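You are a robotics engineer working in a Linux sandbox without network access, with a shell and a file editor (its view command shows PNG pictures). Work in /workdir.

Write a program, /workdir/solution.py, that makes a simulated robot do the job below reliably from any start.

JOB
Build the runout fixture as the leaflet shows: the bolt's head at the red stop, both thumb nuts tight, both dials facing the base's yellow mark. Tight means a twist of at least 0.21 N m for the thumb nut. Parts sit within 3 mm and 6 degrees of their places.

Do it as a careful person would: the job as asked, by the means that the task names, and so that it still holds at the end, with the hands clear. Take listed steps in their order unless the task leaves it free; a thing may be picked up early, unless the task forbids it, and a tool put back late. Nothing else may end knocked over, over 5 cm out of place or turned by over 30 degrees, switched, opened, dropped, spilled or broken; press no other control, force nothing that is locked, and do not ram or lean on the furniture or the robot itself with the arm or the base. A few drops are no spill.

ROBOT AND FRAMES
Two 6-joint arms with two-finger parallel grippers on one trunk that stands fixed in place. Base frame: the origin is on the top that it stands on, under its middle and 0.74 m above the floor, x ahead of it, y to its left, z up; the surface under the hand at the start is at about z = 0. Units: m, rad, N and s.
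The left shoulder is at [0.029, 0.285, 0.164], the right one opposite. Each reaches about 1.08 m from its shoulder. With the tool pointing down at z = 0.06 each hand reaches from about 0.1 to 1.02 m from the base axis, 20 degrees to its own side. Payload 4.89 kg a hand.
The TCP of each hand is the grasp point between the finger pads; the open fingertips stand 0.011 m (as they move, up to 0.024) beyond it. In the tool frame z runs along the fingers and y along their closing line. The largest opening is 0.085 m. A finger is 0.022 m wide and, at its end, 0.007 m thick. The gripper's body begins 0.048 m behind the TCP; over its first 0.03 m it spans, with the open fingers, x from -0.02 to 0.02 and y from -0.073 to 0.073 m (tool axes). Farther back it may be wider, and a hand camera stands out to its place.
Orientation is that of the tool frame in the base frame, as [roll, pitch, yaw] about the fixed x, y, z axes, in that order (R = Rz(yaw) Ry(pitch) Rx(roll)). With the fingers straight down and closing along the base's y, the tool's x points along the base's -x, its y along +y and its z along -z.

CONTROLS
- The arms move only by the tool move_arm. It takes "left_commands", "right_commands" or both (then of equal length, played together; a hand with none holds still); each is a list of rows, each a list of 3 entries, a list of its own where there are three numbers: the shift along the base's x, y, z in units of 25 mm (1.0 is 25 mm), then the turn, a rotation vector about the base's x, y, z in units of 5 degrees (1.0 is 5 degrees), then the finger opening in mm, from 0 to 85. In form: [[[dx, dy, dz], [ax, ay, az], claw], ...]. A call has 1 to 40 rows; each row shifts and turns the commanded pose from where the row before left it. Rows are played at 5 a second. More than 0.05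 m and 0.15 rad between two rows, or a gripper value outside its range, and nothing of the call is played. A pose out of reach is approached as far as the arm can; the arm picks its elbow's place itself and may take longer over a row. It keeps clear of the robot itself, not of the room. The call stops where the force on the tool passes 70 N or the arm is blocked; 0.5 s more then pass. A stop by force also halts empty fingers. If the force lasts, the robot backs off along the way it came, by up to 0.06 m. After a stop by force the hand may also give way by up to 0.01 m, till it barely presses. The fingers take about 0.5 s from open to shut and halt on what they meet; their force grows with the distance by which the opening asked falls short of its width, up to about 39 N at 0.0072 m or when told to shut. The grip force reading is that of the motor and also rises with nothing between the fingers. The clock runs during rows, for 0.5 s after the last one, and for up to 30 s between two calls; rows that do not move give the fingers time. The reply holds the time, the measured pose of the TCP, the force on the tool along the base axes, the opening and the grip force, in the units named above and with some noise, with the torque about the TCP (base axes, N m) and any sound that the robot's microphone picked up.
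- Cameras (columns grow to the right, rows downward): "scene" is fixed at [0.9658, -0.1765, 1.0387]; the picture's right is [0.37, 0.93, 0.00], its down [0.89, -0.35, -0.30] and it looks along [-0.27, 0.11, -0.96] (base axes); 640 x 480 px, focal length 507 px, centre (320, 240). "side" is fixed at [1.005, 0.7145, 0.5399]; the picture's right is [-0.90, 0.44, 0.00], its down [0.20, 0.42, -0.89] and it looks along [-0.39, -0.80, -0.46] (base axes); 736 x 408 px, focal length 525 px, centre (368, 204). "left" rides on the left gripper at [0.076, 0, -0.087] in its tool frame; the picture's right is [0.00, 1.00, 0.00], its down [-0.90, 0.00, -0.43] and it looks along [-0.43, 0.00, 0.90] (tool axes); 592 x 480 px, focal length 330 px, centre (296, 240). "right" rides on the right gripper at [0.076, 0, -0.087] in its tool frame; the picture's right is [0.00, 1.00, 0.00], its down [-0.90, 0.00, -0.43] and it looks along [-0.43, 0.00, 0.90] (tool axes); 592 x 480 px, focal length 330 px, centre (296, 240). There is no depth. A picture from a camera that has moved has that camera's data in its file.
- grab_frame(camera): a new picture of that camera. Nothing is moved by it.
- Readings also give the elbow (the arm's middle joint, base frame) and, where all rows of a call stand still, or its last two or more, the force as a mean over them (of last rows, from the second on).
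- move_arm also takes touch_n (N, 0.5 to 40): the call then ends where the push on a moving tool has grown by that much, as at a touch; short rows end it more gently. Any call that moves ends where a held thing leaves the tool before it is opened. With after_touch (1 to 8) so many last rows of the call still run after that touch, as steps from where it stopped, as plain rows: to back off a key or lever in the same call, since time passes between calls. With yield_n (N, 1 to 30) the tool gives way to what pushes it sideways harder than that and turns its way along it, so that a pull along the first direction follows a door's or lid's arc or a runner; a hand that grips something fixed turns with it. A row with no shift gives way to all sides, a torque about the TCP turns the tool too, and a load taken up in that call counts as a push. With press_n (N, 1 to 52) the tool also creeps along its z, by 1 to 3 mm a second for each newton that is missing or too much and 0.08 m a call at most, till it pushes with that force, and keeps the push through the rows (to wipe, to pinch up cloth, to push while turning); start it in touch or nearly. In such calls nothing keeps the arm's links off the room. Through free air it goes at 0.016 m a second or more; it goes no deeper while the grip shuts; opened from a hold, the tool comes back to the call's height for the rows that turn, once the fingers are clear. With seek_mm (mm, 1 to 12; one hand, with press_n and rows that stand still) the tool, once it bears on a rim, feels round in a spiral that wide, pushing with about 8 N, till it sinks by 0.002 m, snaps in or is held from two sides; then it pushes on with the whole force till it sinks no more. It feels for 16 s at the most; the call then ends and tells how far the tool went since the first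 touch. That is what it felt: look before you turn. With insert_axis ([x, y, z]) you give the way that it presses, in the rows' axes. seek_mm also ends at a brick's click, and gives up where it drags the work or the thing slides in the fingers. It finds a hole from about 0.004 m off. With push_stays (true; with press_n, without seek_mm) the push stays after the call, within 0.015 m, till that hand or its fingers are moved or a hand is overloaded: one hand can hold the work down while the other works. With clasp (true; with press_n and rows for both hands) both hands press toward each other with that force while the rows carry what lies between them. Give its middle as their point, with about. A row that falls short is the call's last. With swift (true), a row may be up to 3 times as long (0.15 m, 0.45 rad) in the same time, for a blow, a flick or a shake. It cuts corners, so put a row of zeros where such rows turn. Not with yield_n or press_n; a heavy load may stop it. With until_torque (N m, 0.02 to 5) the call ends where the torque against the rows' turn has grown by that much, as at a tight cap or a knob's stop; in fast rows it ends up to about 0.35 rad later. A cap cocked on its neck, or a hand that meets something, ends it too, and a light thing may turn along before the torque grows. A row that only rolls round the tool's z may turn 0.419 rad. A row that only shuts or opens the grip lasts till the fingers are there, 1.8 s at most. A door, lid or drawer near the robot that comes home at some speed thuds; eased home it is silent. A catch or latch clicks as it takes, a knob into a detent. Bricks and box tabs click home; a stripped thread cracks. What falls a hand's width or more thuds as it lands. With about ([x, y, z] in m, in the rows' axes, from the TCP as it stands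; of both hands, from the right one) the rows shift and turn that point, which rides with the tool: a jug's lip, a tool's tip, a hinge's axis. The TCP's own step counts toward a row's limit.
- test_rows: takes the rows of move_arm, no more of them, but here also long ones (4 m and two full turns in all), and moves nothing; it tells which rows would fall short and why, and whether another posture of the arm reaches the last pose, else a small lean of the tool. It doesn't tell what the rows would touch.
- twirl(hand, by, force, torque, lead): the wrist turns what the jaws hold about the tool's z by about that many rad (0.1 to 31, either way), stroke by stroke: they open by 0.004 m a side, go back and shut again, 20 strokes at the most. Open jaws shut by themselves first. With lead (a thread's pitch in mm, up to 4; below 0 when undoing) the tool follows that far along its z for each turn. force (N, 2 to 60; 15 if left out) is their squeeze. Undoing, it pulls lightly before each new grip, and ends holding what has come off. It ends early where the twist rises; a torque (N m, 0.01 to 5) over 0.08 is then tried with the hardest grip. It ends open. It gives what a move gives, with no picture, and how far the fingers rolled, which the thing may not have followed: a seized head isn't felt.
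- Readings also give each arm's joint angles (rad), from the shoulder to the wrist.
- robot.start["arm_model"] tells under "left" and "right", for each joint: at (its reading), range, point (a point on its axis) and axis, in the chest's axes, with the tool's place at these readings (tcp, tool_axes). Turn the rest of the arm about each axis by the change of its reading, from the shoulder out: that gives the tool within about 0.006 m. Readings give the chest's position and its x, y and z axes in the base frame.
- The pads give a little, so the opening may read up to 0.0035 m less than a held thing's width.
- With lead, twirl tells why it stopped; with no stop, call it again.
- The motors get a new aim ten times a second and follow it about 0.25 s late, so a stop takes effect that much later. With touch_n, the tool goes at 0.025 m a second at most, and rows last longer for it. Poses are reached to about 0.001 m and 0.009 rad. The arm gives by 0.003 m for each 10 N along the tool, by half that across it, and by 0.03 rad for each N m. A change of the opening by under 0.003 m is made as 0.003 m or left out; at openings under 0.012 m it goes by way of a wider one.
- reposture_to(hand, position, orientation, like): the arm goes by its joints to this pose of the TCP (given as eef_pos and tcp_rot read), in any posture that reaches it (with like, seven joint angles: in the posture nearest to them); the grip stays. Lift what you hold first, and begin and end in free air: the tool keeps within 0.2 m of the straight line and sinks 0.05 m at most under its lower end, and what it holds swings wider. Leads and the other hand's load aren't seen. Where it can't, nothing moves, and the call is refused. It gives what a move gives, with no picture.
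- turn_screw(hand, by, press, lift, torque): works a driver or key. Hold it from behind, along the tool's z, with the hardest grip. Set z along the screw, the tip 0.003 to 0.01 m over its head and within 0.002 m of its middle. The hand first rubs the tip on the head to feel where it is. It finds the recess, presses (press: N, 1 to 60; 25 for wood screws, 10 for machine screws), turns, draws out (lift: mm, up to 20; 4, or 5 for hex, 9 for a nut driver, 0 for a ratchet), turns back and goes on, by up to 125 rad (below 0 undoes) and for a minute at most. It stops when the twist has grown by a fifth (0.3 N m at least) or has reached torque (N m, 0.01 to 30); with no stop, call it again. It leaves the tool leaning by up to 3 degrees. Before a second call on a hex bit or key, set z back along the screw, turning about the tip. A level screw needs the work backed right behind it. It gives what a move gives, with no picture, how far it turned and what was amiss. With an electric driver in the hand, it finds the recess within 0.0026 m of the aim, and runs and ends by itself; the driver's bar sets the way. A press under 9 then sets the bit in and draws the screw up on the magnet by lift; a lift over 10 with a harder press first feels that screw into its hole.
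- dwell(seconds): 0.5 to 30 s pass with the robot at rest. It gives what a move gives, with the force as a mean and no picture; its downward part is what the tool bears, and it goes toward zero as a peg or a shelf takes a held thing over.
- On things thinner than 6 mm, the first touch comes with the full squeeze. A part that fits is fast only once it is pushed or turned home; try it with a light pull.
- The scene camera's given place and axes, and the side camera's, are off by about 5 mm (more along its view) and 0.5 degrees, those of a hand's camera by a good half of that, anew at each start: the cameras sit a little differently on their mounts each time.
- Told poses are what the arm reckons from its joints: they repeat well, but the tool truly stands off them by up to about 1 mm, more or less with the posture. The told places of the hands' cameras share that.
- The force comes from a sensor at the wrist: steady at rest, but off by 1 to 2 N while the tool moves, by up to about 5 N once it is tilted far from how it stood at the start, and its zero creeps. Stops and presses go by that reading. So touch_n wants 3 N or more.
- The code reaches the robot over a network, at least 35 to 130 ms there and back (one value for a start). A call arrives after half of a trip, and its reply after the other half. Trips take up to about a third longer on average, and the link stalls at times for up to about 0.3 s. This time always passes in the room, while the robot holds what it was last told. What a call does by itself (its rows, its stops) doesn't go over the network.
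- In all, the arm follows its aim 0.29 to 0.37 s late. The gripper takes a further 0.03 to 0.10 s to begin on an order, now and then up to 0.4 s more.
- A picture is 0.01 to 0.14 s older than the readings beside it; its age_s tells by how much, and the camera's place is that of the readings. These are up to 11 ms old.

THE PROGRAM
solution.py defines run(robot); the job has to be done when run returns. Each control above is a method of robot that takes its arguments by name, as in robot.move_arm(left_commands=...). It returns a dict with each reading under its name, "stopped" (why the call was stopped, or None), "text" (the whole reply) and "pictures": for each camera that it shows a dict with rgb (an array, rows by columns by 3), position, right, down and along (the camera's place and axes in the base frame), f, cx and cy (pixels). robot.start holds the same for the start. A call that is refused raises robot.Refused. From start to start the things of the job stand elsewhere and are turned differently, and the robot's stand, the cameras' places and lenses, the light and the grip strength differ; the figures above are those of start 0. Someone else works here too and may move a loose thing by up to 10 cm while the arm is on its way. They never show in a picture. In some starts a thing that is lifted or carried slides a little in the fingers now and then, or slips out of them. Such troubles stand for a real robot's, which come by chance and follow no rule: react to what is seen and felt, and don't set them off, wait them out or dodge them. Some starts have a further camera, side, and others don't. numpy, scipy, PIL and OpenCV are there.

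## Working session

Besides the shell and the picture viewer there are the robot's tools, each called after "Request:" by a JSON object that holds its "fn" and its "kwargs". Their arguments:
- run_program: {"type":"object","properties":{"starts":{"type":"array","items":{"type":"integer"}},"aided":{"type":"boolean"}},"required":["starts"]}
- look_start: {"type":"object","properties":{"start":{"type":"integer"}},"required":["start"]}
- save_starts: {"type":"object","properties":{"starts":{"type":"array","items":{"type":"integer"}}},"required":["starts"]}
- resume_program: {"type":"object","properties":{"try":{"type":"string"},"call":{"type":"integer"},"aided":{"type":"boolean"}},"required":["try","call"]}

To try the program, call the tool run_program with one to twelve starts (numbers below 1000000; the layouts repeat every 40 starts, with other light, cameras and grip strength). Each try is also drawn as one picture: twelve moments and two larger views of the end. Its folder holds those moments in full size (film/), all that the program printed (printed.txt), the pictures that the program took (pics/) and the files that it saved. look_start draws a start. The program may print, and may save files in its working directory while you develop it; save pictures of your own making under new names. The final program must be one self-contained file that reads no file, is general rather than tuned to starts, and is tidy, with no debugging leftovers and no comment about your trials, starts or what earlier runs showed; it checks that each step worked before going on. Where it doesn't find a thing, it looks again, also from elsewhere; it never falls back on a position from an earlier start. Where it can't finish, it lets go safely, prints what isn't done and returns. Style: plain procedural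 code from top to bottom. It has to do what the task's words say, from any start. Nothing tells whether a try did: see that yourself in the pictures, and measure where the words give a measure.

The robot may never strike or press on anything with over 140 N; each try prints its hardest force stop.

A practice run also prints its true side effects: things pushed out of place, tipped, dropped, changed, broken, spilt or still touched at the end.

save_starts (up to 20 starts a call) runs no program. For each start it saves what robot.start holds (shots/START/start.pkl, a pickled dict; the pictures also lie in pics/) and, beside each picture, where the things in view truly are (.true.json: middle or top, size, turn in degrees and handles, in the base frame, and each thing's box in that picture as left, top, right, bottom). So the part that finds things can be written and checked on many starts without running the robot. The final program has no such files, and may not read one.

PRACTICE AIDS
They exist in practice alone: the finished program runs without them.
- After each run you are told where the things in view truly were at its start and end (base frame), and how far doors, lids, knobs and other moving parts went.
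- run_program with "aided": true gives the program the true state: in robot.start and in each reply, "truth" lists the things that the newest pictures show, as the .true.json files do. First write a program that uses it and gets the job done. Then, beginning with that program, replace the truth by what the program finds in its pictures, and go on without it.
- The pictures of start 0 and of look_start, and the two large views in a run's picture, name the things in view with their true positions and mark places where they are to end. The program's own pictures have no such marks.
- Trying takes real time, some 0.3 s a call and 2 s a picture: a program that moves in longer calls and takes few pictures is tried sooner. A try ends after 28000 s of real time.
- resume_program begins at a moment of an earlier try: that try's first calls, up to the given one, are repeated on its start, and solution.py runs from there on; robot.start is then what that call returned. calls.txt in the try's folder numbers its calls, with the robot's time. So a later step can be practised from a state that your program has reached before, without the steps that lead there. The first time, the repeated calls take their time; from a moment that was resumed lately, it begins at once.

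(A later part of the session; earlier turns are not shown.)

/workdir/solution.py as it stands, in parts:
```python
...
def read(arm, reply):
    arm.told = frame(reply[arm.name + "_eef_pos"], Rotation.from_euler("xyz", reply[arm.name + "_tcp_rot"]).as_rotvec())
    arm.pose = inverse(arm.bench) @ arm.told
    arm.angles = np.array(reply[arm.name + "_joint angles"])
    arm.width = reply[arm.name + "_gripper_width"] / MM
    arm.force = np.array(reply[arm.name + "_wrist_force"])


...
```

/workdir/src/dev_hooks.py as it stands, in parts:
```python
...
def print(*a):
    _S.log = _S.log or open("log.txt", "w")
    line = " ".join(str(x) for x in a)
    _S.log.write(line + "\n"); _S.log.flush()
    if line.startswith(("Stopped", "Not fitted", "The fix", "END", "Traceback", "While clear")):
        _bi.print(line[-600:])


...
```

View /workdir/tmp/a.png

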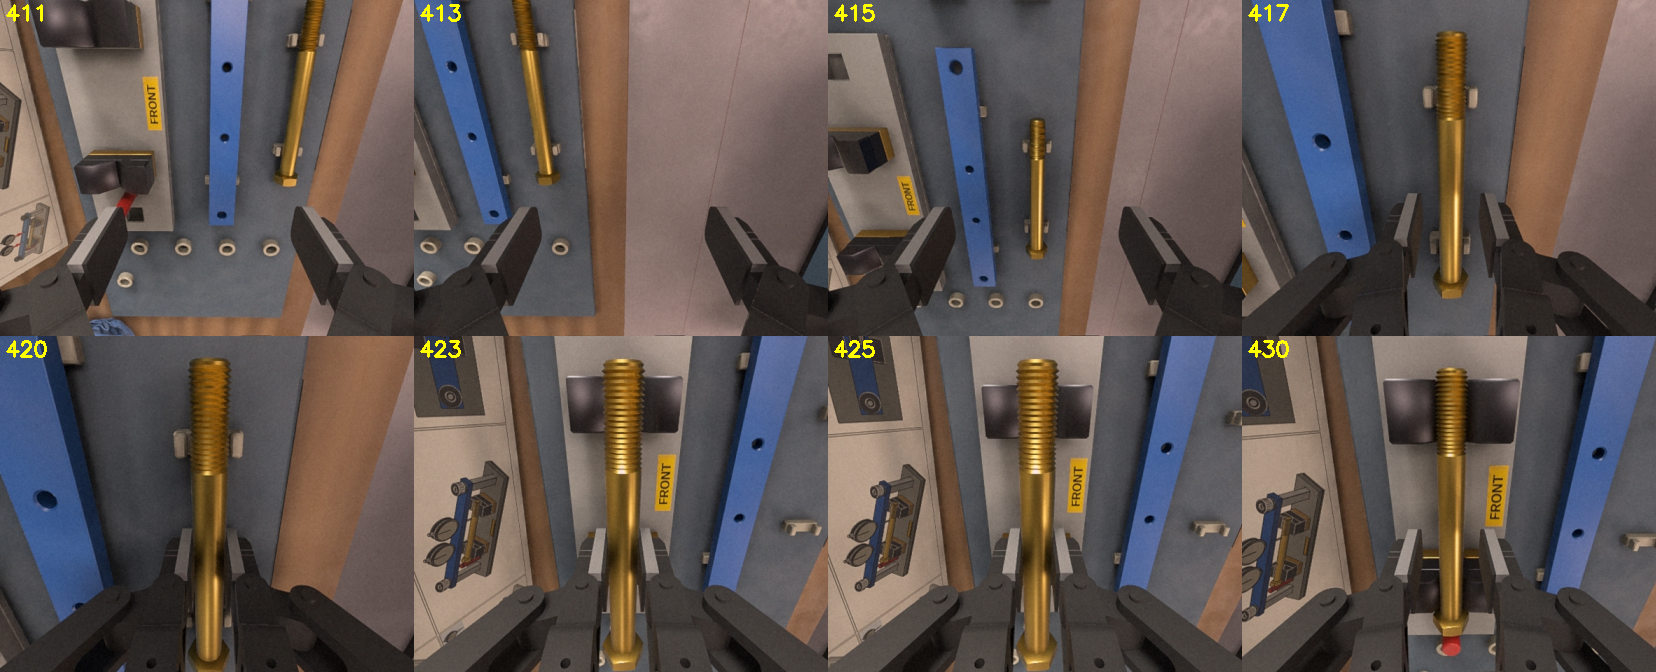

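```bash
cd /workdir && cmp solution.py final_v4.py && echo same && wc -l solution.py && python -c "import ast;ast.parse(open('solution.py').read());print('parses')" && grep -nE "open\(|np\.load|pickle|imwrite|imread|truth|\.save\(" solution.py; grep -n "^import\|^from" solution.py; grep -niE "start [0-9]|trial|try [0-9]|debug|earlier run" solution.py; grep -n "def has_slid" -A45 solution.py; grep -n "def part_in_hand" -A50 solution.py
```

```text
same
1961 solution.py
parses
7:from functools import lru_cache
8:from types import SimpleNamespace as Record
10:import cv2
11:import numpy as np
12:from scipy.spatial import cKDTree
13:from scipy.spatial.transform import Rotation
1511:def has_slid(job, arm):
1512-    """Looks at the part between the fingers and corrects the grip if it has slid along the pads or turned on them."""
1513-    view, held, dial = take_view(job, arm), inverse(arm.grip), arm.load.name == "dial"
1514-    view.pose = arm.mount
1515-    by_rim = dial and abs(held[1, 0]) < 0.5
1516-    pose, score = dial_in_hand(view, held) if by_rim else part_in_hand(view, held, arm.snapshot, dial)
1517-    if score < 0.2:
1518-        raise Trouble(f"the {arm.load.name} lies askew in the fingers")
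1519-    arm.grip = inverse(pose)
1520-    return pose is not held
1521-
1522-
1523-def let_go(job, arm, opening):
1524-    """Opens the fingers and draws them off."""
1525-    part, here = arm.load, arm.pose
1526-    part.pose, part.state, arm.load = here @ inverse(arm.grip), "loose", None
1527-    move(job, arm, [], opening, rest=2)
1528-    move(job, arm, [clear_above(room_map(job), aimed(arm), hand_points(opening, 0), way_out(here))], stride=12, rest=1)
1529-
1530-
1531-def lower(job, arm, target):
1532-    """Lowers the held part till it touches."""
1533-    move(job, arm, [moved(target, -3 * MM * Z)], stride=4, touch_n=4)
1534-
1535-
1536-def tap_in(job, arm, target, depth):
1537-    """Where a dial's plunger has met the rim of its hole, taps round about till it sinks in. Tells whether it did."""
1538-    for x, y in np.vstack([circle(7, sides=6), circle(14, sides=10)]):
1539-        if height_over(arm, target) < depth - 6 * MM:
1540-            return True
1541-        spot = shift(x, y, 0) @ target
1542-        move(job, arm, [moved(arm.pose, 5 * MM * Z), moved(spot, (height_over(arm, target) + 5 * MM) * Z)], rest=1)
1543-        lower(job, arm, spot)
1544-    return False
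1545-
1546-
1547-def put(job, plan):
1548-    """Lifts the held part, brings it to its goal and lets go once it is felt to be in place."""
1549-    arm, part, room = plan.arm, plan.arm.load, room_map(job)
1550-    depth = -headroom(room, apply(plan.goal, part.model.skin), 1)
1551-    inserted = depth > 4 * MM
1552-    goal = shift(0, 1.8 * (part.name == "bolt" and inserted), 0) @ plan.goal
1553-    move(job, arm, [moved(aimed(arm), 25 * MM * Z)], stride=8)
1554-    for _ in range(5):
1555-        travel(job, arm, moved(clear_above(room, goal @ arm.grip, carried_points(arm), Z), 16 * MM * Z), rest=1)
1556-        if has_slid(job, arm):
1487:def part_in_hand(view, held, look, edge_on):
1488-    """Where a part is in the tool frame, judging by its look when it was gripped, and how well that fits.
1489-    Of a dial seen edge on only the edges across it count, and it is taken to slide along the fingers alone."""
1490-    asides, freedom = ((0,), SLIDING[1:]) if edge_on else ((0, -4, 4), SLIDING)
1491-    if edge_on:
1492-        look = Record(edges=look.edges[abs(look.edges[:, 3]) > 0.3], solids=[], radius=look.radius)
1493-    best, score = held, fit(look, held, [view], (), (1,), freedom)[1]
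1494-    for turns, ways, surer in ((0,), freedom[:-1], 0.06), ((-16, -8, 0, 8, 16), freedom, 0.1):
1495-        pose, rival = best_fit(look, slid_poses(held, asides, turns), [view], freedom=ways)
1496-        if rival > score + surer:
1497-            best, score = pose, rival
1498-    return best, score
1499-
1500-
1501-def dial_in_hand(view, held):
1502-    """The same for a dial held by its rim, which can also roll between the pads: only its stem and its cap show that."""
1503-    pose, _ = best_fit(DIAL, slid_poses(held, (0, -4, 4), (0, -10, 10)), [view], freedom=SLIDING)
1504-    rolling = np.r_[0, 0, 0, pose[:3, 0]][None]
1505-    rolls = [(*fit(STEM, pose @ spin(X, roll), [view], (), (1.5, 1), rolling), abs(roll)) for roll in range(-15, 16)]
1506-    rolled, score, _ = max(rolls, key=lambda found: found[1] - 0.004 * found[2])
1507-    pose, score = fit(DIAL, rolled if score > 0.235 else pose, [view], (), (1.5, 1, 1), np.vstack([SLIDING, rolling]))
1508-    return pose if norm(apply(pose, DIAL.corners) - apply(held, DIAL.corners)).max() > 1.5 * MM else held, score - 0.1
1509-
1510-
1511-def has_slid(job, arm):
1512-    """Looks at the part between the fingers and corrects the grip if it has slid along the pads or turned on them."""
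1513-    view, held, dial = take_view(job, arm), inverse(arm.grip), arm.load.name == "dial"
1514-    view.pose = arm.mount
1515-    by_rim = dial and abs(held[1, 0]) < 0.5
1516-    pose, score = dial_in_hand(view, held) if by_rim else part_in_hand(view, held, arm.snapshot, dial)
1517-    if score < 0.2:
1518-        raise Trouble(f"the {arm.load.name} lies askew in the fingers")
1519-    arm.grip = inverse(pose)
1520-    return pose is not held
1521-
1522-
1523-def let_go(job, arm, opening):
1524-    """Opens the fingers and draws them off."""
1525-    part, here = arm.load, arm.pose
1526-    part.pose, part.state, arm.load = here @ inverse(arm.grip), "loose", None
1527-    move(job, arm, [], opening, rest=2)
1528-    move(job, arm, [clear_above(room_map(job), aimed(arm), hand_points(opening, 0), way_out(here))], stride=12, rest=1)
1529-
1530-
1531-def lower(job, arm, target):
1532-    """Lowers the held part till it touches."""
1533-    move(job, arm, [moved(target, -3 * MM * Z)], stride=4, touch_n=4)
1534-
1535-
1536-def tap_in(job, arm, target, depth):
1537-    """Where a dial's plunger has met the rim of its hole, taps round about till it sinks in. Tells whether it did."""
```

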